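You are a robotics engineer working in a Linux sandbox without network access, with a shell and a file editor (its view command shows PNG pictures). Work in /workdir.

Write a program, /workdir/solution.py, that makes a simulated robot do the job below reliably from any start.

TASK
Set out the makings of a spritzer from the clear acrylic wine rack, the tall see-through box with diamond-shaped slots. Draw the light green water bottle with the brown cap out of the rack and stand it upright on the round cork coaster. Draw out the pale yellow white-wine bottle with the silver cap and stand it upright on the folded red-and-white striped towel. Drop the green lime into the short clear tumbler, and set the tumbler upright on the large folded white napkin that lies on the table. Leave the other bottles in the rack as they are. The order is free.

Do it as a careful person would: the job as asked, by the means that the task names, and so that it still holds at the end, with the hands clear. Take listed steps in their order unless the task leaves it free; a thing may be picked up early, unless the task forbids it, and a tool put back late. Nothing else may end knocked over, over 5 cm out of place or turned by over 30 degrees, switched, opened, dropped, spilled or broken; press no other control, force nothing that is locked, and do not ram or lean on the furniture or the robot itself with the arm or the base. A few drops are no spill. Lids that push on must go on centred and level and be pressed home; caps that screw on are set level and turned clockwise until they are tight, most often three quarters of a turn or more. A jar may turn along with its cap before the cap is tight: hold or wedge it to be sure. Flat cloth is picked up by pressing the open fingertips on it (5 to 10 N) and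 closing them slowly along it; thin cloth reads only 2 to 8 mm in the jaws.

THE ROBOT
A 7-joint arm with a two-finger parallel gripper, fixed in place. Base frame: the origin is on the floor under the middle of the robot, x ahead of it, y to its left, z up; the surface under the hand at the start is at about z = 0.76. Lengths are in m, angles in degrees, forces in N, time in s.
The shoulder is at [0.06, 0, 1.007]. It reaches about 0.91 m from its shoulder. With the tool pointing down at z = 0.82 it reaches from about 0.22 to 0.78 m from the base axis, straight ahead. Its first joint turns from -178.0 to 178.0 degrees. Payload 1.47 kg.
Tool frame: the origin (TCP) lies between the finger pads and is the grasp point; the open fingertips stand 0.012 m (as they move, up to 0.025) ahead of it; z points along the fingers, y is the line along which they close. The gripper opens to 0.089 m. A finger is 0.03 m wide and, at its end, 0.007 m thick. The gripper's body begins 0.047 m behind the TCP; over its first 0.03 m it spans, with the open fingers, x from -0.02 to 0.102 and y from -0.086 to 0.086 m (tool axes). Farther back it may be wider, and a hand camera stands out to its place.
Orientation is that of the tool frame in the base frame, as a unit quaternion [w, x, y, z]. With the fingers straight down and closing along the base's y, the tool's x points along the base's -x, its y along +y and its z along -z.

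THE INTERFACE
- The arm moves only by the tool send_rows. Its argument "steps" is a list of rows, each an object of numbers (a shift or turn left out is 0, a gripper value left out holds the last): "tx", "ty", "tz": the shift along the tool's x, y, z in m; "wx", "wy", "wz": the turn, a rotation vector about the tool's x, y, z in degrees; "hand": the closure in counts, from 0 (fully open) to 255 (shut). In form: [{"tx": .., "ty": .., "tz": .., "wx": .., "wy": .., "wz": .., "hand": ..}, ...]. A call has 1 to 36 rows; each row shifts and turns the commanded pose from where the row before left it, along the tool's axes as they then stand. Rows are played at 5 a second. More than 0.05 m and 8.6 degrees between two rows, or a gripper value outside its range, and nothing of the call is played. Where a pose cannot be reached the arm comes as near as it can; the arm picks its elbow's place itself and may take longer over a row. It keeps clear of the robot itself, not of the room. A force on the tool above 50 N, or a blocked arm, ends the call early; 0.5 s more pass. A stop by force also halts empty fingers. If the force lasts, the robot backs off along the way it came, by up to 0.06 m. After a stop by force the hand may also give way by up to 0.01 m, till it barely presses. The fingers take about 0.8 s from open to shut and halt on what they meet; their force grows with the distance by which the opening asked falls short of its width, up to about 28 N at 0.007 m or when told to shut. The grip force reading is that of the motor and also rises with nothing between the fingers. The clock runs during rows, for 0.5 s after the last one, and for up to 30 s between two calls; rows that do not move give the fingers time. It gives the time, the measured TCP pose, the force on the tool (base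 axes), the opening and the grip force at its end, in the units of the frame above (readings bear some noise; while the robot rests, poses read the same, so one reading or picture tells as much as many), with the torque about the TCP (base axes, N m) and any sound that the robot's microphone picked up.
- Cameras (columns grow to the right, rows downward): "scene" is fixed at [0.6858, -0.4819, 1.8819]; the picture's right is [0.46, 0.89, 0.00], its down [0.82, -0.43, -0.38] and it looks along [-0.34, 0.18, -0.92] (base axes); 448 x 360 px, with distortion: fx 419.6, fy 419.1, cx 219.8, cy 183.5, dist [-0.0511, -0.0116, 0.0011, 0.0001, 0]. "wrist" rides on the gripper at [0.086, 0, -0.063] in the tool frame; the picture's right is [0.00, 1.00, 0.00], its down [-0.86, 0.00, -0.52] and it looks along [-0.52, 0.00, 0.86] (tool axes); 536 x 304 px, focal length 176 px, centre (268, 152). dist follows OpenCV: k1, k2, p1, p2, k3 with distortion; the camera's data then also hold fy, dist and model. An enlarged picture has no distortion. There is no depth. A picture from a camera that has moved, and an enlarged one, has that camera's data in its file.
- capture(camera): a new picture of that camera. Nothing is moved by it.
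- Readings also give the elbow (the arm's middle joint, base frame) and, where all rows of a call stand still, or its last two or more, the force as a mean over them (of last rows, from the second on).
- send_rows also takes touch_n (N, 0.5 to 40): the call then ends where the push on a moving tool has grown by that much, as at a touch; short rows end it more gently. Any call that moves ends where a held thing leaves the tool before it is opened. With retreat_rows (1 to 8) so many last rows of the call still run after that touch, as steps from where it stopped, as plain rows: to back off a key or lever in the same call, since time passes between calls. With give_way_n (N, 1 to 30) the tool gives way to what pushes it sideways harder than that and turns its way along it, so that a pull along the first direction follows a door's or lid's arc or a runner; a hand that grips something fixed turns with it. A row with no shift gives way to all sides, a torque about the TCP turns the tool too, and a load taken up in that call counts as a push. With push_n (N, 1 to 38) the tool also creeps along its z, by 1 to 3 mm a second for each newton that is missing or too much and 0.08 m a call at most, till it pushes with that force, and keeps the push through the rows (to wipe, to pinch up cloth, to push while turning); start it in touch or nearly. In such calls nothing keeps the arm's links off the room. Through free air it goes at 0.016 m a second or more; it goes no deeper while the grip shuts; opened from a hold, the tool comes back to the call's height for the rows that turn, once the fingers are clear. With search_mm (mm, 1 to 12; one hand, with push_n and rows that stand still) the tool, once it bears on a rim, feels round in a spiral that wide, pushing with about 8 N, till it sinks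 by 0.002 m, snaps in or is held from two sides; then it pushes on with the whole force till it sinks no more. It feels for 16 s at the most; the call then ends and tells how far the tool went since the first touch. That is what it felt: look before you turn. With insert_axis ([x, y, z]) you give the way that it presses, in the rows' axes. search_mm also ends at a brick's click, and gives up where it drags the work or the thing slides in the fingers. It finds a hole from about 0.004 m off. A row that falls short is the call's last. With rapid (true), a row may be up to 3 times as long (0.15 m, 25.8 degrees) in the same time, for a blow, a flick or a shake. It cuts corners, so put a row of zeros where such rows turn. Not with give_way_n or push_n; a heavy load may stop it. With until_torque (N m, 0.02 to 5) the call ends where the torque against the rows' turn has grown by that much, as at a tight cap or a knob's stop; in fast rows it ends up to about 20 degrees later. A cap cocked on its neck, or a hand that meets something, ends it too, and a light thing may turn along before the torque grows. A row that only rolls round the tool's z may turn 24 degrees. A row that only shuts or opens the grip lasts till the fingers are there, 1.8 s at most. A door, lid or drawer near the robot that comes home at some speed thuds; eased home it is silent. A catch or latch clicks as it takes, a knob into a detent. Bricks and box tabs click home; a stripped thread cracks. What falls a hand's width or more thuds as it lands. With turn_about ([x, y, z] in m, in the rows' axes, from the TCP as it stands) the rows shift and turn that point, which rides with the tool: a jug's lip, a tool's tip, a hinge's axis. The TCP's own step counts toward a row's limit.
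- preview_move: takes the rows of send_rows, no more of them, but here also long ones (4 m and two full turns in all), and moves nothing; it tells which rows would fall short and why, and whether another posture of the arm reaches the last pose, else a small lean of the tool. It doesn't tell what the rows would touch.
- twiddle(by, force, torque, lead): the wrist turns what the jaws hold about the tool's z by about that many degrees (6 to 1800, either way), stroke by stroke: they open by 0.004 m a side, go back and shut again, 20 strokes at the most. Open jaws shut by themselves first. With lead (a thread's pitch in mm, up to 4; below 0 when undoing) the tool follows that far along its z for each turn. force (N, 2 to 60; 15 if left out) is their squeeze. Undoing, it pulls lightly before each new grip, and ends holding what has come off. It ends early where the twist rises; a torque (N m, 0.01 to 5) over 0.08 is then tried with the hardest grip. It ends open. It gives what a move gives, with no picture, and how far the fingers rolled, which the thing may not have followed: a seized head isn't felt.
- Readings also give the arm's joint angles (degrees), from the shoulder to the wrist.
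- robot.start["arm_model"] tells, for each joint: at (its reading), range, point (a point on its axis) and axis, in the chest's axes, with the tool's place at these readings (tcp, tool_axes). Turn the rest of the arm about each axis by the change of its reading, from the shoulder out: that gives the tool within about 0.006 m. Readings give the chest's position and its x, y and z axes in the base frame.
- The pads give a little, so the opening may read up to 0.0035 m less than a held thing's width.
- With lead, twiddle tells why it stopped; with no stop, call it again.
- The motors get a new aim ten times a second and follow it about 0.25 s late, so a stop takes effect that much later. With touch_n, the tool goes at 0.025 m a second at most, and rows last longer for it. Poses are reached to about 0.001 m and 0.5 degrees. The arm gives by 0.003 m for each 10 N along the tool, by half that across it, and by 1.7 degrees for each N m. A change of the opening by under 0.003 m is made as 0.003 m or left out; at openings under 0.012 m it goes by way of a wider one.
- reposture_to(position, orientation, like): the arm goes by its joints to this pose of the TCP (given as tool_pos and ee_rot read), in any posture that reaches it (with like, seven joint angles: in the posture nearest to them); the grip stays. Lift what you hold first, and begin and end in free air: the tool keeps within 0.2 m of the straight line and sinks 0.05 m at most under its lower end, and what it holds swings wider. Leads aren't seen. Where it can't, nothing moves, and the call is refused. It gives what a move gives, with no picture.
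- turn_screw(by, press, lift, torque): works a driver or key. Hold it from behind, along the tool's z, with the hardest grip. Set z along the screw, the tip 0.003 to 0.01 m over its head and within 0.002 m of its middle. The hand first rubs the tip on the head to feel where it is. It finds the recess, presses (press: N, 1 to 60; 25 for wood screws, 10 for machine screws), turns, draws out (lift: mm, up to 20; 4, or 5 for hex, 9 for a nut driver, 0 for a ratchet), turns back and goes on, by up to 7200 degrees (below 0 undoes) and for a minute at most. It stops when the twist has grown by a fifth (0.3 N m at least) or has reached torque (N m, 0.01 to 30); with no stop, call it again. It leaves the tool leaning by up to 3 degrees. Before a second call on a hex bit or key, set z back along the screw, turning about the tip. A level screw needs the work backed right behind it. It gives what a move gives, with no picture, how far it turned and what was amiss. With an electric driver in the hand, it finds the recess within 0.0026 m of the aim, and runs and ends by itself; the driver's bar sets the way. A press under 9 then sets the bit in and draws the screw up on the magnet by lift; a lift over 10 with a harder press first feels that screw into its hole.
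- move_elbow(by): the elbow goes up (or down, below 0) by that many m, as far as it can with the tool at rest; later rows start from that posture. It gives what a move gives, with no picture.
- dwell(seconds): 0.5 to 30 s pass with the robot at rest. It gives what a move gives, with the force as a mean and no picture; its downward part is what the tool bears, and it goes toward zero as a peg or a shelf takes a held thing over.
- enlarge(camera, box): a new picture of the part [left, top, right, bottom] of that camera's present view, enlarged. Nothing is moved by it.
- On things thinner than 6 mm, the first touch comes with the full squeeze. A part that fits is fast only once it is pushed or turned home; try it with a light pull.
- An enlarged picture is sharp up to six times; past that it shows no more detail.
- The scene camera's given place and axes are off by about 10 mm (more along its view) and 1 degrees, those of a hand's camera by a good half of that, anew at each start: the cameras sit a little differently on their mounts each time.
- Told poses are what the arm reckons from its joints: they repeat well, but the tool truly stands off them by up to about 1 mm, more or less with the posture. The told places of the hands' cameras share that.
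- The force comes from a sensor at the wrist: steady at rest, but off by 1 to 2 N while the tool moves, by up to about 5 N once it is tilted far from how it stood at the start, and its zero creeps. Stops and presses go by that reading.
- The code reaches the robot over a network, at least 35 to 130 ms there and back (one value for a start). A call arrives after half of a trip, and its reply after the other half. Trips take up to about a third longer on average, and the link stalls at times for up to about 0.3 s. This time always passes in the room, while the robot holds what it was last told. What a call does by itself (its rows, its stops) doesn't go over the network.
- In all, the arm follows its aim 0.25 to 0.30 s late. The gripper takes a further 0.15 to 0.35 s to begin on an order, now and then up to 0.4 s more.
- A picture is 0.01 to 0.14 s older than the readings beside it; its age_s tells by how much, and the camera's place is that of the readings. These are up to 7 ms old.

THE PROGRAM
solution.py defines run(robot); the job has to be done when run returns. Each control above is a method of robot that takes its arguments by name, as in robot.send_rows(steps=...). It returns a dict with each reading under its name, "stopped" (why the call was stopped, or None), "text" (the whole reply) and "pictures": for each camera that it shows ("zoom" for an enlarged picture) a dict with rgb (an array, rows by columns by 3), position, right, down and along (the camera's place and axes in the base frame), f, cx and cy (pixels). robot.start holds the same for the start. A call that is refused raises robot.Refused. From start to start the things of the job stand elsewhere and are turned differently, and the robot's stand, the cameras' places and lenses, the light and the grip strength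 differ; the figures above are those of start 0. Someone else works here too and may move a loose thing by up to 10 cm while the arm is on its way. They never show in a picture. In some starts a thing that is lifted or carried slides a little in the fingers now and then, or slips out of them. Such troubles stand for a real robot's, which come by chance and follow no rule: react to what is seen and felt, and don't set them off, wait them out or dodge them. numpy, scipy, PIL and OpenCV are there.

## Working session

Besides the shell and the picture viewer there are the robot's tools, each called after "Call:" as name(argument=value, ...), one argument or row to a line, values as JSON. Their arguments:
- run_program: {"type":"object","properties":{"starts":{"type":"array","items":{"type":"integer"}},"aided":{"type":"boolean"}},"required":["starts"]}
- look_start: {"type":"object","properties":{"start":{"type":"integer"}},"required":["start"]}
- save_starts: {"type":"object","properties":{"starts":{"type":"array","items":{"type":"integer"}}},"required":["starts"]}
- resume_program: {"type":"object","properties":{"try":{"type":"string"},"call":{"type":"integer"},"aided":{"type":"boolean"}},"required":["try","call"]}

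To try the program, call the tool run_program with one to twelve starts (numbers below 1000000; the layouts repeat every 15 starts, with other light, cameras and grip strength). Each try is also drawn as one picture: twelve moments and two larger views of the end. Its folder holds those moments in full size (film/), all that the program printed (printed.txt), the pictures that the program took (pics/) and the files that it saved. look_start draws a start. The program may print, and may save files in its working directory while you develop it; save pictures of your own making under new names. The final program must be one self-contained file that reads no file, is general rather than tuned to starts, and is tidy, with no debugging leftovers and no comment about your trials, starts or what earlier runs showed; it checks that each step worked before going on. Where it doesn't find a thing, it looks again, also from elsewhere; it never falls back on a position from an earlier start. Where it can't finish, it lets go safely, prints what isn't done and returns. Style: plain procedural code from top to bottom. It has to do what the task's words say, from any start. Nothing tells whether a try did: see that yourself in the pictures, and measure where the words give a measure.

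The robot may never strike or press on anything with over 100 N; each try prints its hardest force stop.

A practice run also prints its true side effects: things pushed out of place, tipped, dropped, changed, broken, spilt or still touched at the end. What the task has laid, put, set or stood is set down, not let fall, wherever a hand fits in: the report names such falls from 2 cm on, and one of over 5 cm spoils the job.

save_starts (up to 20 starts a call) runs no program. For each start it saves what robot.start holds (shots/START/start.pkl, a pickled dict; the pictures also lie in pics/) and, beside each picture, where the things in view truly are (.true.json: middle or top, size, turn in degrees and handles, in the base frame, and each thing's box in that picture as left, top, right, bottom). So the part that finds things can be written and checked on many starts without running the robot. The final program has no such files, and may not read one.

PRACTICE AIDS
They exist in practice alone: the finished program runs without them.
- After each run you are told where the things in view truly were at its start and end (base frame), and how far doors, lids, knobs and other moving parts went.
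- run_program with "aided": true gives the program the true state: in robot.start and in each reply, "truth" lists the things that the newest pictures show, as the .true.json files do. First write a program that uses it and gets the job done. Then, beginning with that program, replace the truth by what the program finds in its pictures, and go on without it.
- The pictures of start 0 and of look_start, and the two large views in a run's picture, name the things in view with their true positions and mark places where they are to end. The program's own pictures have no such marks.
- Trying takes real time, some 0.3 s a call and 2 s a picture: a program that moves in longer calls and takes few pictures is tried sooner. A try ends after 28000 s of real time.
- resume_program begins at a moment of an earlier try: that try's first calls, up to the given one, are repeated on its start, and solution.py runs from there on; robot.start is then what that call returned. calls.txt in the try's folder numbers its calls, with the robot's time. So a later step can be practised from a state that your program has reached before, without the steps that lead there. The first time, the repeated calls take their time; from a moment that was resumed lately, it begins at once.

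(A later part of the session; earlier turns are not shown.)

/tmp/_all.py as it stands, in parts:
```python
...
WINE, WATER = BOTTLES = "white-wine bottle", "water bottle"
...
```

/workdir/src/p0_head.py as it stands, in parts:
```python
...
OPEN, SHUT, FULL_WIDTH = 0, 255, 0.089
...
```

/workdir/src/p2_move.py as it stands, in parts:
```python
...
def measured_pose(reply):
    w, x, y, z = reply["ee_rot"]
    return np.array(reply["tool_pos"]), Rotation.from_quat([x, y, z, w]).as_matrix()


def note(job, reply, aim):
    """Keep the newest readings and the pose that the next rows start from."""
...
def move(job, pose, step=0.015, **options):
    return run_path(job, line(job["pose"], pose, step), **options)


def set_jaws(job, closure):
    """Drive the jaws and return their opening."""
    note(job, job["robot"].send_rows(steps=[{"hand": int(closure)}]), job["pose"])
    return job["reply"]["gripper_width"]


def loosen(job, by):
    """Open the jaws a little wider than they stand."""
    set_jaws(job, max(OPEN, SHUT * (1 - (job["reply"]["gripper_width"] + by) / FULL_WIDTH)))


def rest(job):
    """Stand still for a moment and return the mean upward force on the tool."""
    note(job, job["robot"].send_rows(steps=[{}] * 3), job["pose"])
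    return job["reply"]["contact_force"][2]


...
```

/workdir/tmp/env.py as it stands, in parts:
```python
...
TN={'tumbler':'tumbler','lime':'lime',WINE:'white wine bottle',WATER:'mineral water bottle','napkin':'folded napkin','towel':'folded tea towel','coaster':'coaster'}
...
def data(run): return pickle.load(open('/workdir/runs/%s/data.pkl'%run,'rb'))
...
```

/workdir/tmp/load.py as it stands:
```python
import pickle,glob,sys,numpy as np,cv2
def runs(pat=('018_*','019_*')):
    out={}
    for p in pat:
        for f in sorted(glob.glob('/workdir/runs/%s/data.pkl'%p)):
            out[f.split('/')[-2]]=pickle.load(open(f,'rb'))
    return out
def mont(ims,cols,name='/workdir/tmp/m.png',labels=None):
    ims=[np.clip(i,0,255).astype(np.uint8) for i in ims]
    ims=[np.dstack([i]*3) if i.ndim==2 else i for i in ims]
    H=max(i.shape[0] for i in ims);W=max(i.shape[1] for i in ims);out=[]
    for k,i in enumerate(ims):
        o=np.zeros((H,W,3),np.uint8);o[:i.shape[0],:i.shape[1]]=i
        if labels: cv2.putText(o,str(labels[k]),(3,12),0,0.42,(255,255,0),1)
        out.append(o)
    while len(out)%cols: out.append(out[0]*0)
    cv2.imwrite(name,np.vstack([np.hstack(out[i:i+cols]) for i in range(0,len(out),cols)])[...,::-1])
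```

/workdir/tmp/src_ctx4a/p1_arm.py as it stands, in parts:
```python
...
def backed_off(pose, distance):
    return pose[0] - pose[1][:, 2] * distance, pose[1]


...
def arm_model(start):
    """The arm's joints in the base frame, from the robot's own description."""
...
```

```bash
cd /workdir; ls runs | tail -30; cat tmp/a7.py; cat tmp/a8.py; d=$(ls -d runs/024_*start40); cut -c1-230 $d/log.txt | sed -n '/plan white/,$p' | head -70
```

```text
021_start19
021_start20
021_start21
021_start22
021_start23
021_start24
021_start25
021_start26
023_start17
023_start23
023_start27
023_start28
023_start29
023_start30
023_start31
023_start32
023_start33
023_start34
024_start35
024_start36
024_start37
024_start38
024_start39
024_start40
024_start41
024_start42
024_start43
024_start44
024_start45
024_start46
from env import *
import re
for d in sorted(glob.glob('/workdir/runs/02[134]_*')):
    D=data(os.path.basename(d));L=open(d+'/log.txt').read().split('\n');out=[]
    for name in BOTTLES:
        idx=[i for i,x in enumerate(D) if x['tag'].startswith('deliver') and name in x['job']['seen'] and x['job']['seen'][name]['along'][2]<-0.9]
        if not idx: continue
        x=D[idx[0]];t=truth(x,name);R=x['pic']['tool'][1];h=heading(azimuth(R[:,2]));y=np.cross(h,UP)
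        e=(t['at']-x['job']['seen'][name]['at'])*1000
        into=x['job']['rack'][1][:,0]
        # grip side: tool z at the grip vs rack left
        g=[z for z in D[:idx[0]] if z['tag'].startswith('look_again<stays')][-1];side=np.sign(g['pic']['tool'][1][:,2]@x['job']['rack'][1][:,1])
        rest=[l for l in L if l.startswith('T rest<set_down')]
        goal=truth(x,THINGS[name]['goal'])['at']
        out.append('%s side %+d fwd %+3.0f side %+3.0f  off goal %2.0f'%(name[:3],side,e@h,e@y*side,apart(t['at'],goal)*1000))
    print(d[-11:],' | '.join(out))
from env import *
for d in sorted(glob.glob('/workdir/runs/02[134]_*')):
    D=data(os.path.basename(d))
    idx=[i for i,x in enumerate(D) if 'measure_rack' in x['tag']][:2]
    job=job_at(D,idx[0]);out=[]
    tw=truth(D[idx[1]],WATER);R=np.column_stack([tw['along'],np.cross(UP,tw['along']),UP])
    yaw=np.degrees(wrap(azimuth(job['rack'][1][:,0])-azimuth(tw['along'])))
    e0=(job['seen'][WATER]['at']-tw['at'])@R*1000
    res={}
    for name in (WATER,WINE):
        views=[read(job,D[i]['pic'],name) for i in idx];t=truth(D[idx[1]],name)
        sc,f=find_cap(name,views,t['at'],job['rack'][1][:,0],0.008,np.arange(-0.016,0.017,0.002))
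        res[name]=f['at']
        sc2,f2=find_cap(name,views,t['at'],job['rack'][1][:,0],0.03,np.arange(-0.05,0.031,0.002))
        out.append('%s %.2f %s wide %.2f'%(name[:3],sc,((f['at']-t['at'])@R*1000).round().astype(int),sc2))
    ac=res[WINE]-res[WATER]+R[:,0]*0.008
    print(d[-11:],'yaw0 %+.1f yaw %+.1f'%(yaw,np.degrees(np.arctan2(-ac@R[:,0],ac@R[:,1]))),e0.round().astype(int),' | '.join(out))
plan white-wine bottle 0.61 [6] promise 0.61 seed 10
T run_path<travel<approach           t=111.3 p=[0.6432 0.1072 1.2417] dp=[0. 0. 0.] dr=[0. 0. 0.] F=[-0.4, 0.4, 2.3] T=[0.01, 0.3, -0.14] w=0.0888 g=0.0 q=[90, -32, -77, 129, -24, -26, -78]  
T run_path<travel<approach           t=113.5 p=[0.6889 0.2075 1.1288] dp=[ 0.3 -0.   0.3] dr=[0.1 0.2 0.2] F=[-0.7, 0.7, 2.0] T=[-0.01, 0.25, -0.2] w=0.0888 g=0.1 q=[136, -36, -115, 122, -24, -41, -105]  
S white-w 0.90 n=1 pic=15 [0.745 0.223 1.125] err [ 0.  0. -1.]
T run_path<move<approach             t=114.7 p=[0.7135 0.2213 1.1253] dp=[ 0.1  0.1 -0.2] dr=[0.2 0.2 0.2] F=[-0.4, 0.7, 1.9] T=[-0.01, 0.25, -0.19] w=0.0888 g=0.0 q=[142, -40, -118, 116, -22, -39, -108]  
S white-w 0.75 n=1 pic=16 [0.745 0.222 1.127] err [ 0. -1.  1.]
T run_path<pick_up<deliver           t=118.5 p=[0.7877 0.2223 1.1264] dp=[-0.7  1.2 -0.4] dr=[0.2 0.2 0.2] F=[-0.7, 0.6, 1.9] T=[0.0, 0.25, -0.19] w=0.0888 g=0.0 q=[150, -52, -120, 96, -27, -29, -110]  
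T set_jaws<pick_up<deliver           t=120.3 p=[0.7881 0.2218 1.1282] dp=[-0.3  0.7  1.4] dr=[ 0.3 -0.   0.2] F=[-0.4, 0.3, 4.6] T=[0.01, 0.21, -0.16] w=0.0288 g=28.0 q=[150, -52, -120, 96, -27, -29, -110]  
T run_path<carry_along<pick_up       t=128.3 p=[0.6772 0.219  1.3038] dp=[0. 0. 0.] dr=[0. 0. 0.] F=[-0.2, 0.2, -10.9] T=[-0.04, 1.39, -0.12] w=0.0292 g=27.6 q=[126, -25, -92, 82, -11, 42, -81]  
T run_path<carry_along<pick_up       t=135.4 p=[0.4889 0.217  1.222 ] dp=[0. 0. 0.] dr=[0. 0. 0.] F=[-1.7, -0.2, -11.8] T=[0.0, -0.23, -0.13] w=0.0288 g=27.6 q=[102, -25, -69, 89, 5, 82, -59]  
carry [1.] 29 [0.     0.     0.     0.     0.     0.     0.     0.     0.0348 0.3554] 0.4927137
T run_path<carry_along<carry         t=141.9 p=[ 0.5807 -0.1519  1.0653] dp=[ 0.3  0.9 -2.7] dr=[0.3 0.3 0. ] F=[-1.3, 0.3, -11.6] T=[-0.01, -0.25, -0.12] w=0.0288 g=28.4 q=[108, -48, -102, 70, -14, 97, -92]  
S towel   0.68 n=1 pic=17 [ 0.579 -0.154  0.76 ] err [-1. -1.  0.]
T run_path<carry_along<carry         t=143.6 p=[ 0.5795 -0.1521  1.0654] dp=[0. 0. 0.] dr=[0. 0. 0.] F=[-1.2, 0.3, -11.7] T=[0.01, -0.24, -0.11] w=0.0288 g=28.0 q=[107, -48, -102, 71, -14, 97, -92]  
T rest<set_down<deliver              t=144.8 p=[ 0.5795 -0.1529  1.0652] dp=[ 0.  -0.8 -0.2] dr=[-0.   0.  -0.2] F=[-1.3, 0.0, -11.6] T=[0.01, -0.23, -0.11] w=0.0288 g=27.8 q=[107, -48, -102, 71, -14, 97, -92]  
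T run_path<move<set_down             t=147.5 p=[ 0.5794 -0.1529  1.0407] dp=[0. 0. 0.] dr=[0. 0. 0.] F=[-1.3, 0.2, -10.0] T=[0.03, -0.3, -0.13] w=0.0288 g=27.8 q=[105, -49, -101, 75, -15, 94, -93] stopped in row 10: the force on t
T rest<set_down<deliver              t=148.8 p=[ 0.5794 -0.1529  1.0407] dp=[0. 0. 0.] dr=[0. 0. 0.] F=[-1.3, 0.4, -10.5] T=[0.0, -0.27, -0.13] w=0.0288 g=27.6 q=[105, -49, -101, 75, -15, 94, -93]  
T run_path<move<set_down             t=149.6 p=[ 0.5789 -0.1528  1.0406] dp=[-0.5  0.1  2.7] dr=[-0.1 -0.1  0.1] F=[-1.8, 0.2, -4.2] T=[0.02, -0.3, -0.13] w=0.0288 g=28.2 q=[105, -49, -101, 76, -15, 93, -93]  
T rest<set_down<deliver              t=150.8 p=[ 0.5785 -0.1531  1.0402] dp=[-0.9 -0.2  2.3] dr=[-0.  -0.2  0. ] F=[-1.7, 0.4, -1.6] T=[0.05, -0.36, -0.12] w=0.0288 g=28.2 q=[105, -49, -101, 76, -15, 93, -93]  
T run_path<move<set_down             t=151.6 p=[ 0.5787 -0.1531  1.0398] dp=[0. 0. 0.] dr=[0. 0. 0.] F=[-2.2, 0.2, 1.2] T=[0.01, -0.34, -0.13] w=0.0288 g=27.6 q=[105, -49, -101, 76, -15, 93, -93]  
T rest<set_down<deliver              t=152.9 p=[ 0.5788 -0.153   1.0396] dp=[ 0.1  0.1 -0.2] dr=[0. 0. 0.] F=[-2.0, 0.4, 0.9] T=[0.01, -0.37, -0.13] w=0.0288 g=27.9 q=[105, -49, -101, 76, -15, 93, -93]  
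T set_jaws<loosen<let_go             t=155.4 p=[ 0.5792 -0.1543  1.0414] dp=[ 0.5 -1.2  1.6] dr=[-0.   0.4 -0.1] F=[-2.5, 0.5, 1.0] T=[0.0, -0.13, -0.1] w=0.0368 g=1.0 q=[105, -50, -101, 74, -15, 94, -93]  
T set_jaws<let_go<set_down           t=157.1 p=[ 0.5792 -0.1545  1.0417] dp=[ 0.5 -1.4  1.9] dr=[ 0.   0.  -0.1] F=[-2.6, 0.3, 0.9] T=[0.0, -0.18, -0.12] w=0.0888 g=0.0 q=[105, -50, -101, 75, -15, 94, -93]  
T run_path<move<let_go               t=158.9 p=[ 0.5791 -0.1955  1.1035] dp=[0. 0. 0.] dr=[0. 0. 0.] F=[-1.3, 0.3, 0.0] T=[0.0, -0.18, -0.12] w=0.0888 g=0.2 q=[116, -52, -104, 49, -17, 111, -94]  
S white-w 0.38 n=1 pic=18 [ 0.56  -0.154  1.079] err [18. -0.  2.]
T run_path<travel<go                 t=163.2 p=[ 0.4386 -0.1662  1.2202] dp=[ 0.7 -0.3 -0.2] dr=[-0.3  0.   0.3] F=[1.2, 0.2, 0.9] T=[0.06, 0.23, -0.05] w=0.0888 g=0.0 q=[9, -45, -28, 126, -3, 52, -24]  
S white-w 0.24 n=1 pic=19 [ 0.587 -0.15   1.079] err [45.  3.  2.]
T run_path<travel<go                 t=167.1 p=[ 0.4635 -0.0728  1.2206] dp=[ 0.9 -0.4  0.2] dr=[-0.   0.2  0. ] F=[1.7, 0.0, 0.6] T=[0.1, 0.29, -0.11] w=0.0888 g=0.0 q=[-7, -39, 5, 127, -24, 55, 40]  
S white-w 0.47 n=2 pic=20 [ 0.542 -0.154  1.072] err [ 0. -0. -5.]
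plan water bottle 0.76 [1] promise 1.00 seed 15
T run_path<travel<approach           t=175.0 p=[0.6983 0.0871 1.1259] dp=[-0.4 -0.  -1.1] dr=[ 0.  -0.   0.1] F=[1.6, 0.0, 1.5] T=[0.25, 0.26, -0.14] w=0.0888 g=0.0 q=[83, 98, -103, 111, 59, 18, 123]  
S water b 0.94 n=1 pic=21 [0.755 0.072 1.124] err [ 3.  2. -2.]
T run_path<move<approach             t=176.3 p=[0.7239 0.0738 1.123 ] dp=[ 0.   0.1 -1.2] dr=[-0.1  0.   0.1] F=[1.7, -0.1, 1.3] T=[0.23, 0.24, -0.16] w=0.0888 g=0.1 q=[78, 97, -102, 107, 59, 17, 123]  
S water b 0.81 n=1 pic=22 [0.755 0.073 1.124] err [ 3.  3. -2.]
T run_path<pick_up<deliver           t=180.1 p=[0.7987 0.076  1.1228] dp=[-0.2  0.5 -1.4] dr=[-0.1 -0.   0.2] F=[1.6, 0.0, 1.3] T=[0.23, 0.25, -0.15] w=0.0888 g=0.0 q=[64, 97, -106, 88, 54, 21, 132]  
T set_jaws<pick_up<deliver           t=181.7 p=[0.798  0.0761 1.1262] dp=[-0.9  0.6  2. ] dr=[-0.1 -0.3  0.2] F=[-0.2, 0.4, 5.3] T=[0.32, 0.1, -0.17] w=0.0344 g=27.5 q=[64, 97, -106, 88, 54, 21, 131]  
T run_path<carry_along<pick_up       t=190.0 p=[0.6714 0.0744 1.2847] dp=[0. 0. 0.] dr=[0. 0. 0.] F=[1.6, -0.3, -10.5] T=[0.14, 1.27, -0.15] w=0.0336 g=28.1 q=[69, 56, -110, 65, 32, 75, 90]  
T run_path<carry_along<pick_up       t=196.3 p=[0.5083 0.0696 1.2008] dp=[0. 0. 0.] dr=[0. 0. 0.] F=[1.2, -0.2, -11.0] T=[0.09, 0.17, -0.05] w=0.0328 g=27.7 q=[84, 54, -112, 77, 18, 104, 68]  
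carry [0.9825] 19 [1.     1.     1.     1.     1.     0.9613 0.7156 0.5552 0.4423 0.2093] 0.6602079
T run_path<carry_along<carry         t=200.2 p=[ 0.6655 -0.0086  1.1189] dp=[-0.4  0.3 -1.5] dr=[0.1 0.4 0.3] F=[1.2, -0.3, -10.9] T=[0.09, 0.25, -0.08] w=0.0324 g=27.6 q=[61, 55, -93, 73, 25, 81, 58]  
S coaster 0.82 n=1 pic=23 [ 0.728 -0.058  0.76 ] err [1. 0. 0.]
T run_path<carry_along<carry         t=202.8 p=[ 0.7275 -0.0561  1.0367] dp=[-0.6  1.5 -1.8] dr=[-0.   0.5  0.4] F=[1.1, -0.3, -10.7] T=[0.14, 0.23, -0.07] w=0.0324 g=28.1 q=[51, 60, -84, 74, 31, 67, 52]  
T rest<set_down<deliver              t=204.8 p=[ 0.7273 -0.0562  1.0368] dp=[-0.8  1.4 -1.7] dr=[-0.1  0.6  0.3] F=[1.3, -0.3, -10.8] T=[0.13, 0.25, -0.08] w=0.0324 g=27.9 q=[51, 60, -84, 74, 31, 67, 52]  
T run_path<move<set_down             t=207.7 p=[ 0.7278 -0.0565  1.0103] dp=[0. 0. 0.] dr=[0. 0. 0.] F=[1.5, -0.5, -9.2] T=[0.12, 0.24, -0.08] w=0.0324 g=28.0 q=[52, 62, -83, 78, 32, 64, 52] stopped in row 11: the force on the too
T rest<set_down<deliver              t=208.9 p=[ 0.7277 -0.0564  1.0103] dp=[-0.1  0.1  0. ] dr=[0. 0. 0.] F=[1.4, -0.5, -9.4] T=[0.11, 0.24, -0.07] w=0.0324 g=27.4 q=[52, 62, -83, 78, 32, 64, 52]  
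T run_path<move<set_down             t=209.9 p=[ 0.7274 -0.0566  1.0101] dp=[-0.4 -0.1  2.4] dr=[-0.1 -0.1 -0. ] F=[1.8, -0.1, -4.1] T=[0.06, 0.23, -0.08] w=0.0324 g=27.4 q=[52, 62, -83, 78, 32, 64, 52]  
T rest<set_down<deliver              t=211.2 p=[ 0.7271 -0.0565  1.0097] dp=[-0.7  0.   2. ] dr=[-0.1 -0.1 -0. ] F=[2.1, -0.4, -1.6] T=[0.03, 0.21, -0.08] w=0.0324 g=27.6 q=[52, 62, -83, 78, 32, 64, 52]  
T run_path<move<set_down             t=212.0 p=[ 0.7272 -0.0566  1.0096] dp=[0. 0. 0.] dr=[0. 0. 0.] F=[1.7, -0.3, 1.0] T=[0.04, 0.27, -0.08] w=0.0324 g=29.0 q=[52, 62, -83, 78, 32, 64, 52]  
T rest<set_down<deliver              t=213.2 p=[ 0.7271 -0.0564  1.0096] dp=[-0.1  0.2  0. ] dr=[-0.1 -0.1  0. ] F=[1.7, -0.3, 2.4] T=[0.01, 0.25, -0.08] w=0.0324 g=28.0 q=[52, 62, -83, 78, 32, 64, 52]  
T set_jaws<loosen<let_go             t=216.6 p=[ 0.7261 -0.0543  1.0093] dp=[-1.1  2.3 -0.3] dr=[-0.1  0.1 -0. ] F=[1.3, -0.3, -0.2] T=[0.03, 0.21, -0.08] w=0.04 g=0.0 q=[52, 62, -83, 78, 32, 64, 53]  
T set_jaws<let_go<set_down           t=218.0 p=[ 0.7262 -0.0545  1.0092] dp=[-1.   2.1 -0.4] dr=[ 0.1 -0.2 -0. ] F=[1.4, -0.3, -0.1] T=[0.03, 0.23, -0.1] w=0.0884 g=0.0 q=[53, 62, -83, 78, 32, 63, 53]  
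T run_path<move<let_go               t=219.8 p=[ 0.7094 -0.0112  1.0683] dp=[0. 0. 0.] dr=[0. 0. 0.] F=[1.4, -0.4, 0.0] T=[0.06, 0.22, -0.09] w=0.0884 g=0.1 q=[56, 58, -86, 74, 28, 72, 55]  
S water b 0.96 n=1 pic=24 [ 0.731 -0.063  1.05 ] err [ 1.  1. -0.]
S coaster 0.58 n=1 pic=24 [ 0.726 -0.055  0.76 ] err [0. 3. 0.]
T run_path<travel<go                 t=223.3 p=[ 0.4941 -0.0803  1.1904] dp=[ 0.5 -0.4  0.4] dr=[ 0.3  0.1 -0.2] F=[0.9, 0.0, 0.3] T=[0.06, 0.18, -0.03] w=0.0884 g=0.1 q=[113, 34, -142, 111, 28, 73, -17]  
T run_path<travel<go                 t=231.6 p=[0.496  0.1859 1.2071] dp=[0.1 0.1 1.3] dr=[0.1 0.1 0.1] F=[0.8, 0.4, 0.6] T=[0.01, 0.14, -0.04] w=0.0884 g=0.1 q=[83, -34, -40, 112, -37, 66, 27]  
T run_path<travel<go                 t=233.2 p=[0.4879 0.1104 1.2007] dp=[ 0.3 -0.4  0.7] dr=[0.  0.2 0.2] F=[0.7, 0.0, 0.6] T=[0.03, 0.14, -0.01] w=0.0884 g=0.1 q=[77, -38, -39, 112, -36, 74, 28]  
T run_path<travel<go                 t=235.7 p=[0.4102 0.2856 1.1915] dp=[-0.3  0.2  1.5] dr=[-0.1  0.1 -0. ] F=[0.1, 0.0, 0.6] T=[0.02, 0.02, -0.02] w=0.0884 g=0.0 q=[93, -31, -38, 110, -26, 72, 18]  
S tumbler 0.56 n=3 pic=27 [0.402 0.119 0.767] err [ 0. -0.  1.]
S lime    0.95 n=3 pic=27 [0.399 0.127 0.779] err [-1.  3. 11.]
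S white-w 0.48 n=3 pic=27 [ 0.542 -0.158  1.072] err [ 0. -4. -5.]
S water b 0.85 n=3 pic=27 [ 0.731 -0.063  1.05 ] err [ 1.  1. -0.]
S towel   0.73 n=3 pic=27 [ 0.582 -0.152  0.76 ] err [2. 1. 2.]
S napkin  0.85 n=3 pic=27 [0.401 0.12  0.76 ] err [1. 0. 0.]
S coaster 0.86 n=3 pic=27 [ 0.726 -0.057  0.76 ] err [0. 1. 0.]
```

```bash
cd /workdir/tmp; cat > b1.py <<'E'
from env import *
D=data('024_start40')
for i in (17,18,19,20,27):
    for n in (WINE,'towel'):
        t=D[i]['truth'][TN[n]];print(i,n,{k:t[k] for k in t if k in('centre','tilt','yaw','foot_top_z')})
ims=[D[i]['pic']['rgb'] for i in (17,18,19,20)]
mont(ims,2)
E
python b1.py; ls ../runs/024_start40; cat ../runs/024_start40/calls.txt | sed -n 40,75p | cut -c1-200
```

```text
17 white-wine bottle {'centre': [0.578, -0.151, 0.953], 'yaw': 90.0, 'tilt': 2, 'foot_top_z': [0.801, 1.105]}
17 towel {'centre': [0.58, -0.153, 0.768], 'yaw': -90.0, 'tilt': 0, 'foot_top_z': [0.76, 0.777]}
18 white-wine bottle {'centre': [0.542, -0.154, 0.923], 'yaw': 101.0, 'tilt': 0, 'foot_top_z': [0.772, 1.074]}
18 towel {'centre': [0.58, -0.153, 0.766], 'yaw': -90.0, 'tilt': 0, 'foot_top_z': [0.758, 0.774]}
19 white-wine bottle {'centre': [0.542, -0.154, 0.923], 'yaw': 101.0, 'tilt': 0, 'foot_top_z': [0.772, 1.074]}
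19 towel {'centre': [0.58, -0.153, 0.766], 'yaw': -90.0, 'tilt': 0, 'foot_top_z': [0.758, 0.774]}
20 white-wine bottle {'centre': [0.542, -0.154, 0.923], 'yaw': 101.0, 'tilt': 0, 'foot_top_z': [0.772, 1.074]}
20 towel {'centre': [0.58, -0.153, 0.766], 'yaw': -90.0, 'tilt': 0, 'foot_top_z': [0.758, 0.774]}
27 white-wine bottle {'centre': [0.542, -0.154, 0.923], 'yaw': 101.0, 'tilt': 0, 'foot_top_z': [0.772, 1.074]}
27 towel {'centre': [0.58, -0.153, 0.766], 'yaw': -90.0, 'tilt': 0, 'foot_top_z': [0.758, 0.774]}
calls.txt
data.pkl
film
film.png
log.txt
pics
printed.txt
solution.py
40 92.6 s send_rows
41 92.7 s capture
42 95.0 s send_rows
43 97.4 s send_rows
44 98.8 s send_rows
45 100.7 s send_rows
46 102.1 s send_rows
47 102.2 s capture
48 111.3 s send_rows
49 113.5 s send_rows
50 113.7 s capture
51 114.7 s send_rows
52 114.8 s capture
53 118.5 s send_rows
54 120.3 s send_rows
55 128.3 s send_rows
56 135.4 s send_rows
57 141.9 s send_rows
58 142.0 s capture
59 143.6 s send_rows
60 144.8 s send_rows
61 147.5 s send_rows
62 148.8 s send_rows
63 149.6 s send_rows
64 150.8 s send_rows
65 151.6 s send_rows
66 152.9 s send_rows
67 155.4 s send_rows
68 157.1 s send_rows
69 158.9 s send_rows
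70 159.1 s capture
71 163.2 s send_rows
72 163.3 s capture
73 167.1 s send_rows
74 167.2 s capture
75 175.0 s send_rows
```

View /workdir/tmp/m.png

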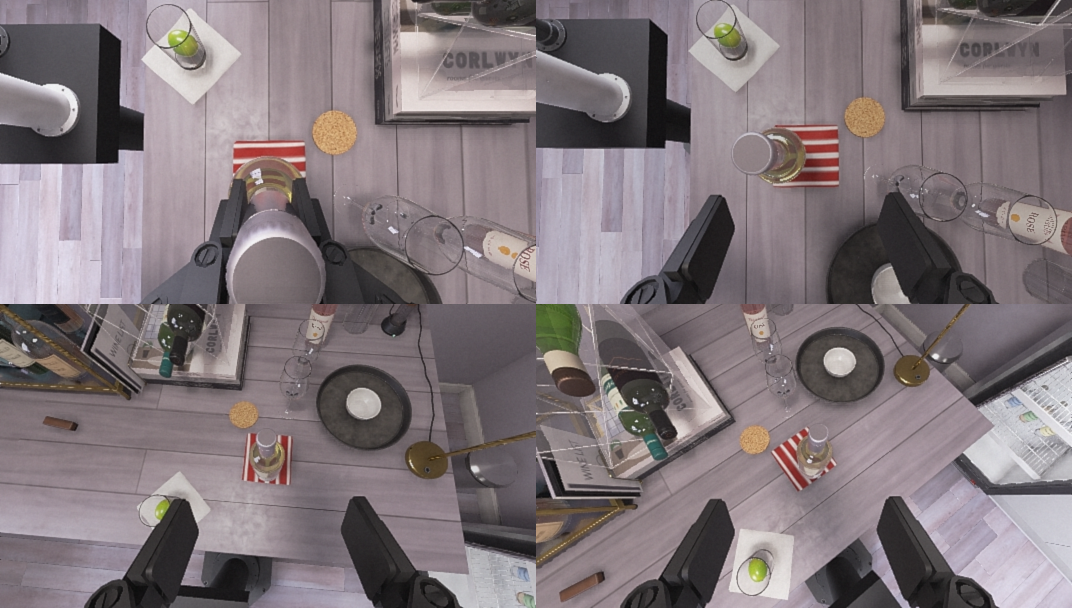

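```bash
cd /workdir; cat > src/t5.py <<'E'


def run(robot):
    job = {"robot": robot, "arm": arm_model(robot.start) if "arm_model" in robot.start else None, "seen": {}, "held": WINE, "seed": 0, "mount": np.zeros(6)}
    note(job, robot.start, measured_pose(robot.start))
    def show(tag):
        r = robot.capture(camera="wrist")
        for t in r["truth"]:
            if t["name"] == "white wine bottle":
                print(tag, t["centre"], t["tilt"], t["yaw"], t["foot_top_z"], job["reply"]["tool_pos"], job["reply"]["contact_force"], job["reply"]["gripper_width"])
    show("start")
    loosen(job, 0.008); show("loosened")
    set_jaws(job, OPEN); show("open")
    move(job, backed_off(job["pose"], 0.04)); show("back")
    move(job, backed_off(job["pose"], 0.04)); show("back")
E
./build.sh p0_head.py p1_arm.py p2_move.py p3_see.py p4_look.py p4_plan.py p5_steps.py dbg.py t5.py
```

```text
(no output)
```

Call:
resume_program(
  try="024_start40",
  call=66,
  aided=true,
)

```text
start 40: the program crashed; ended at 153 s after 0 calls; force stops 0; side effects: wine white is still touched; picture: runs/025_start40/film.png
truly, at the start (base frame, m): mineral water bottle middle [0.896, 0.07, 1.128], turned 90.0 degrees; coaster middle [0.727, -0.058, 0.763], turned -33.0 degrees; lime middle [0.518, 0.528, 0.783], turned 171.0 degrees; tumbler middle [0.617, 0.276, 0.806], turned 36.0 degrees; folded napkin middle [0.4, 0.12, 0.763], turned -42.0 degrees; white wine bottle middle [0.898, 0.223, 1.128], turned 90.0 degrees; folded tea towel middle [0.58, -0.153, 0.768], turned -90.0 degrees; screw cap middle [0.762, 0.07, 1.127], turned 90.0 degrees; foil capsule middle [0.769, 0.07, 0.979], turned 90.0 degrees; screw cap middle [0.753, 0.223, 1.127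], turned 90.0 degrees
truly, at the end (base frame, m): mineral water bottle middle [0.896, 0.07, 1.128], turned 90.0 degrees; coaster middle [0.727, -0.058, 0.763], turned -33.0 degrees; lime middle [0.4, 0.124, 0.802], turned 168.0 degrees; tumbler middle [0.402, 0.119, 0.812], turned -23.0 degrees; folded napkin middle [0.4, 0.12, 0.763], turned -42.0 degrees; white wine bottle middle [0.576, -0.151, 0.927], turned 90.0 degrees; folded tea towel middle [0.58, -0.153, 0.768], turned -90.0 degrees; screw cap middle [0.58, -0.152, 1.072], turned 90.0 degrees; wine glass middle [0.76, -0.21, 0.862], turned -90.0 degrees; foil capsule middle [0.769, 0.07, 0.979], turned 90.0 degrees; screw cap middle [0.762, 0.07, 1.127], turned 90.0 degrees; wine glass middle [0.875, -0.24, 0.862], turned -90.0 degrees; screw cap middle [0.771, 0.147, 0.9], turned 90.0 degrees; black-labelled wine bottle middle [0.894, 0.07, 0.979], turned 90.0 degrees; dip dish middle [0.78, -0.45, 0.784], turned -90.0 degrees
truly, parts that move: power and volume knob turns from 0 (shut) to 240 (open) degrees: 0 at the start, 0 to 0 on the way, 0 at the end; speed knob turns from 0 (shut) to 60 (open) degrees: 60 at the start, 60 to 60 on the way, 60 at the end
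Traceback (most recent call last):
  File "solution.py", line 1384, in run
    job = {"robot": robot, "arm": arm_model(robot.start) if "arm_model" in robot.start else None, "seen": {}, "held": WINE, "seed": 0, "mount": np.zeros(6)}
                                  ~~~~~~~~~^^^^^^^^^^^^^
  File "solution.py", line 128, in arm_model
    camera = start["pictures"]["scene"]
             ~~~~~~~~~~~~~~~~~^^^^^^^^^
KeyError: 'scene'
```

```bash
cd /workdir; sed -i 's/"arm": arm_model(robot.start) if "arm_model" in robot.start else None/"arm": None/' src/t5.py; ./build.sh p0_head.py p1_arm.py p2_move.py p3_see.py p4_look.py p4_plan.py p5_steps.py dbg.py t5.py
```

```text
(no output)
```

Call:
resume_program(
  try="024_start40",
  call=66,
  aided=true,
)

```text
start 40: the program ran to its end; ended at 160 s after 9 calls; force stops 0; side effects: none; picture: runs/026_start40/film.png
truly, at the start (base frame, m): mineral water bottle middle [0.896, 0.07, 1.128], turned 90.0 degrees; coaster middle [0.727, -0.058, 0.763], turned -33.0 degrees; lime middle [0.518, 0.528, 0.783], turned 171.0 degrees; tumbler middle [0.617, 0.276, 0.806], turned 36.0 degrees; folded napkin middle [0.4, 0.12, 0.763], turned -42.0 degrees; white wine bottle middle [0.898, 0.223, 1.128], turned 90.0 degrees; folded tea towel middle [0.58, -0.153, 0.768], turned -90.0 degrees; screw cap middle [0.762, 0.07, 1.127], turned 90.0 degrees; foil capsule middle [0.769, 0.07, 0.979], turned 90.0 degrees; screw cap middle [0.753, 0.223, 1.127], turned 90.0 degrees
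truly, at the end (base frame, m): mineral water bottle middle [0.896, 0.07, 1.128], turned 90.0 degrees; coaster middle [0.727, -0.058, 0.763], turned -33.0 degrees; lime middle [0.4, 0.124, 0.802], turned 168.0 degrees; tumbler middle [0.402, 0.119, 0.812], turned -23.0 degrees; folded napkin middle [0.4, 0.12, 0.763], turned -42.0 degrees; white wine bottle middle [0.539, -0.152, 0.923], turned 103.0 degrees; folded tea towel middle [0.58, -0.153, 0.766], turned -90.0 degrees; screw cap middle [0.539, -0.152, 1.068], turned 103.0 degrees; wine glass middle [0.76, -0.21, 0.862], turned -90.0 degrees; screw cap middle [0.762, 0.07, 1.127], turned 90.0 degrees; foil capsule middle [0.769, 0.07, 0.979], turned 90.0 degrees; wine glass middle [0.875, -0.24, 0.862], turned -90.0 degrees; screw cap middle [0.771, 0.147, 0.9], turned 90.0 degrees
start [0.576, -0.151, 0.927] 2 90.0 [0.775, 1.079] [0.5788, -0.1533, 1.0397] [-2.0, 0.4, 0.9] 0.0288
loosened [0.574, -0.152, 0.926] 1 90.0 [0.775, 1.078] [0.5792, -0.1542, 1.0418] [-2.8, 0.6, 1.2] 0.0368
open [0.545, -0.152, 0.924] 2 103.0 [0.771, 1.077] [0.5792, -0.1551, 1.0415] [-2.4, 0.3, -0.1] 0.0888
back [0.545, -0.154, 0.924] 2 103.0 [0.771, 1.077] [0.5789, -0.1737, 1.0698] [-2.5, 0.5, -0.4] 0.0888
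back [0.539, -0.152, 0.923] 0 103.0 [0.772, 1.074] [0.5795, -0.1964, 1.1026] [-1.4, 0.2, -0.3] 0.0888
```

```bash
cd /workdir; cat > src/t5.py <<'E'


def run(robot):
    job = {"robot": robot, "arm": None, "seen": {}, "held": WINE, "seed": 0, "mount": np.zeros(6)}
    note(job, robot.start, measured_pose(robot.start))
    def show(tag):
        r = robot.capture(camera="wrist")
        for t in r["truth"]:
            if t["name"] == "white wine bottle":
                print(tag, t["centre"], t["tilt"], t["yaw"], t["foot_top_z"], job["reply"]["tool_pos"], job["reply"]["contact_force"], job["reply"]["wrist_torque"], job["reply"]["gripper_width"])
    show("start")
    loosen(job, 0.008); show("loosened")
    rest(job); show("rest")
    for i in range(6):
        loosen(job, 0.008); show("loosened")
    set_jaws(job, OPEN); show("open")
    move(job, backed_off(job["pose"], 0.08)); show("back")
E
./build.sh p0_head.py p1_arm.py p2_move.py p3_see.py p4_look.py p4_plan.py p5_steps.py dbg.py t5.py
```

```text
(no output)
```

Call:
resume_program(
  try="024_start40",
  call=66,
  aided=true,
)

```text
start 40: the program ran to its end; ended at 168 s after 21 calls; force stops 0; side effects: none; picture: runs/027_start40/film.png
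truly, at the start (base frame, m): mineral water bottle middle [0.896, 0.07, 1.128], turned 90.0 degrees; coaster middle [0.727, -0.058, 0.763], turned -33.0 degrees; lime middle [0.518, 0.528, 0.783], turned 171.0 degrees; tumbler middle [0.617, 0.276, 0.806], turned 36.0 degrees; folded napkin middle [0.4, 0.12, 0.763], turned -42.0 degrees; white wine bottle middle [0.898, 0.223, 1.128], turned 90.0 degrees; folded tea towel middle [0.58, -0.153, 0.768], turned -90.0 degrees; screw cap middle [0.762, 0.07, 1.127], turned 90.0 degrees; foil capsule middle [0.769, 0.07, 0.979], turned 90.0 degrees; screw cap middle [0.753, 0.223, 1.127], turned 90.0 degrees
truly, at the end (base frame, m): mineral water bottle middle [0.896, 0.07, 1.128], turned 90.0 degrees; coaster middle [0.727, -0.058, 0.763], turned -33.0 degrees; lime middle [0.4, 0.124, 0.802], turned 168.0 degrees; tumbler middle [0.402, 0.119, 0.812], turned -23.0 degrees; folded napkin middle [0.4, 0.12, 0.763], turned -42.0 degrees; white wine bottle middle [0.572, -0.151, 0.923], turned 90.0 degrees; folded tea towel middle [0.58, -0.153, 0.766], turned -90.0 degrees; screw cap middle [0.572, -0.151, 1.068], turned 90.0 degrees; wine glass middle [0.76, -0.21, 0.862], turned -90.0 degrees; screw cap middle [0.762, 0.07, 1.127], turned 90.0 degrees; foil capsule middle [0.769, 0.07, 0.979], turned 90.0 degrees; wine glass middle [0.875, -0.24, 0.862], turned -90.0 degrees; screw cap middle [0.771, 0.147, 0.9], turned 90.0 degrees
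start [0.576, -0.151, 0.927] 2 90.0 [0.775, 1.079] [0.5788, -0.1533, 1.0397] [-2.0, 0.4, 0.9] [0.01, -0.37, -0.13] 0.0288
loosened [0.574, -0.152, 0.927] 1 90.0 [0.775, 1.078] [0.5792, -0.1542, 1.0418] [-2.8, 0.6, 1.2] [-0.01, -0.14, -0.13] 0.0368
rest [0.574, -0.152, 0.927] 1 90.0 [0.775, 1.078] [0.579, -0.1548, 1.0408] [-2.5, 0.5, 0.4] [0.02, -0.15, -0.12] 0.0368
loosened [0.572, -0.151, 0.923] 0 90.0 [0.772, 1.074] [0.579, -0.1549, 1.0411] [-1.3, 0.2, 0.1] [0.01, -0.18, -0.12] 0.0448
loosened [0.572, -0.151, 0.923] 0 90.0 [0.772, 1.074] [0.5789, -0.1549, 1.0408] [-1.4, 0.3, 0.0] [0.0, -0.18, -0.13] 0.0528
loosened [0.572, -0.151, 0.923] 0 90.0 [0.772, 1.074] [0.5789, -0.1549, 1.0408] [-1.4, 0.1, 0.0] [0.02, -0.19, -0.13] 0.0608
loosened [0.572, -0.151, 0.923] 0 90.0 [0.772, 1.074] [0.5789, -0.1549, 1.0408] [-1.3, 0.2, 0.1] [0.0, -0.17, -0.12] 0.0688
loosened [0.572, -0.151, 0.923] 0 90.0 [0.772, 1.074] [0.5789, -0.1549, 1.0408] [-1.2, 0.2, 0.1] [0.0, -0.17, -0.11] 0.0768
loosened [0.572, -0.151, 0.923] 0 90.0 [0.772, 1.074] [0.5789, -0.1549, 1.0408] [-1.3, 0.1, 0.0] [0.03, -0.17, -0.12] 0.0848
open [0.572, -0.151, 0.923] 0 90.0 [0.772, 1.074] [0.5789, -0.1549, 1.0408] [-1.3, 0.1, 0.0] [0.02, -0.17, -0.12] 0.0888
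back [0.572, -0.151, 0.923] 0 90.0 [0.772, 1.074] [0.5797, -0.1956, 1.1026] [-1.4, 0.1, 0.2] [0.02, -0.2, -0.11] 0.0888
```

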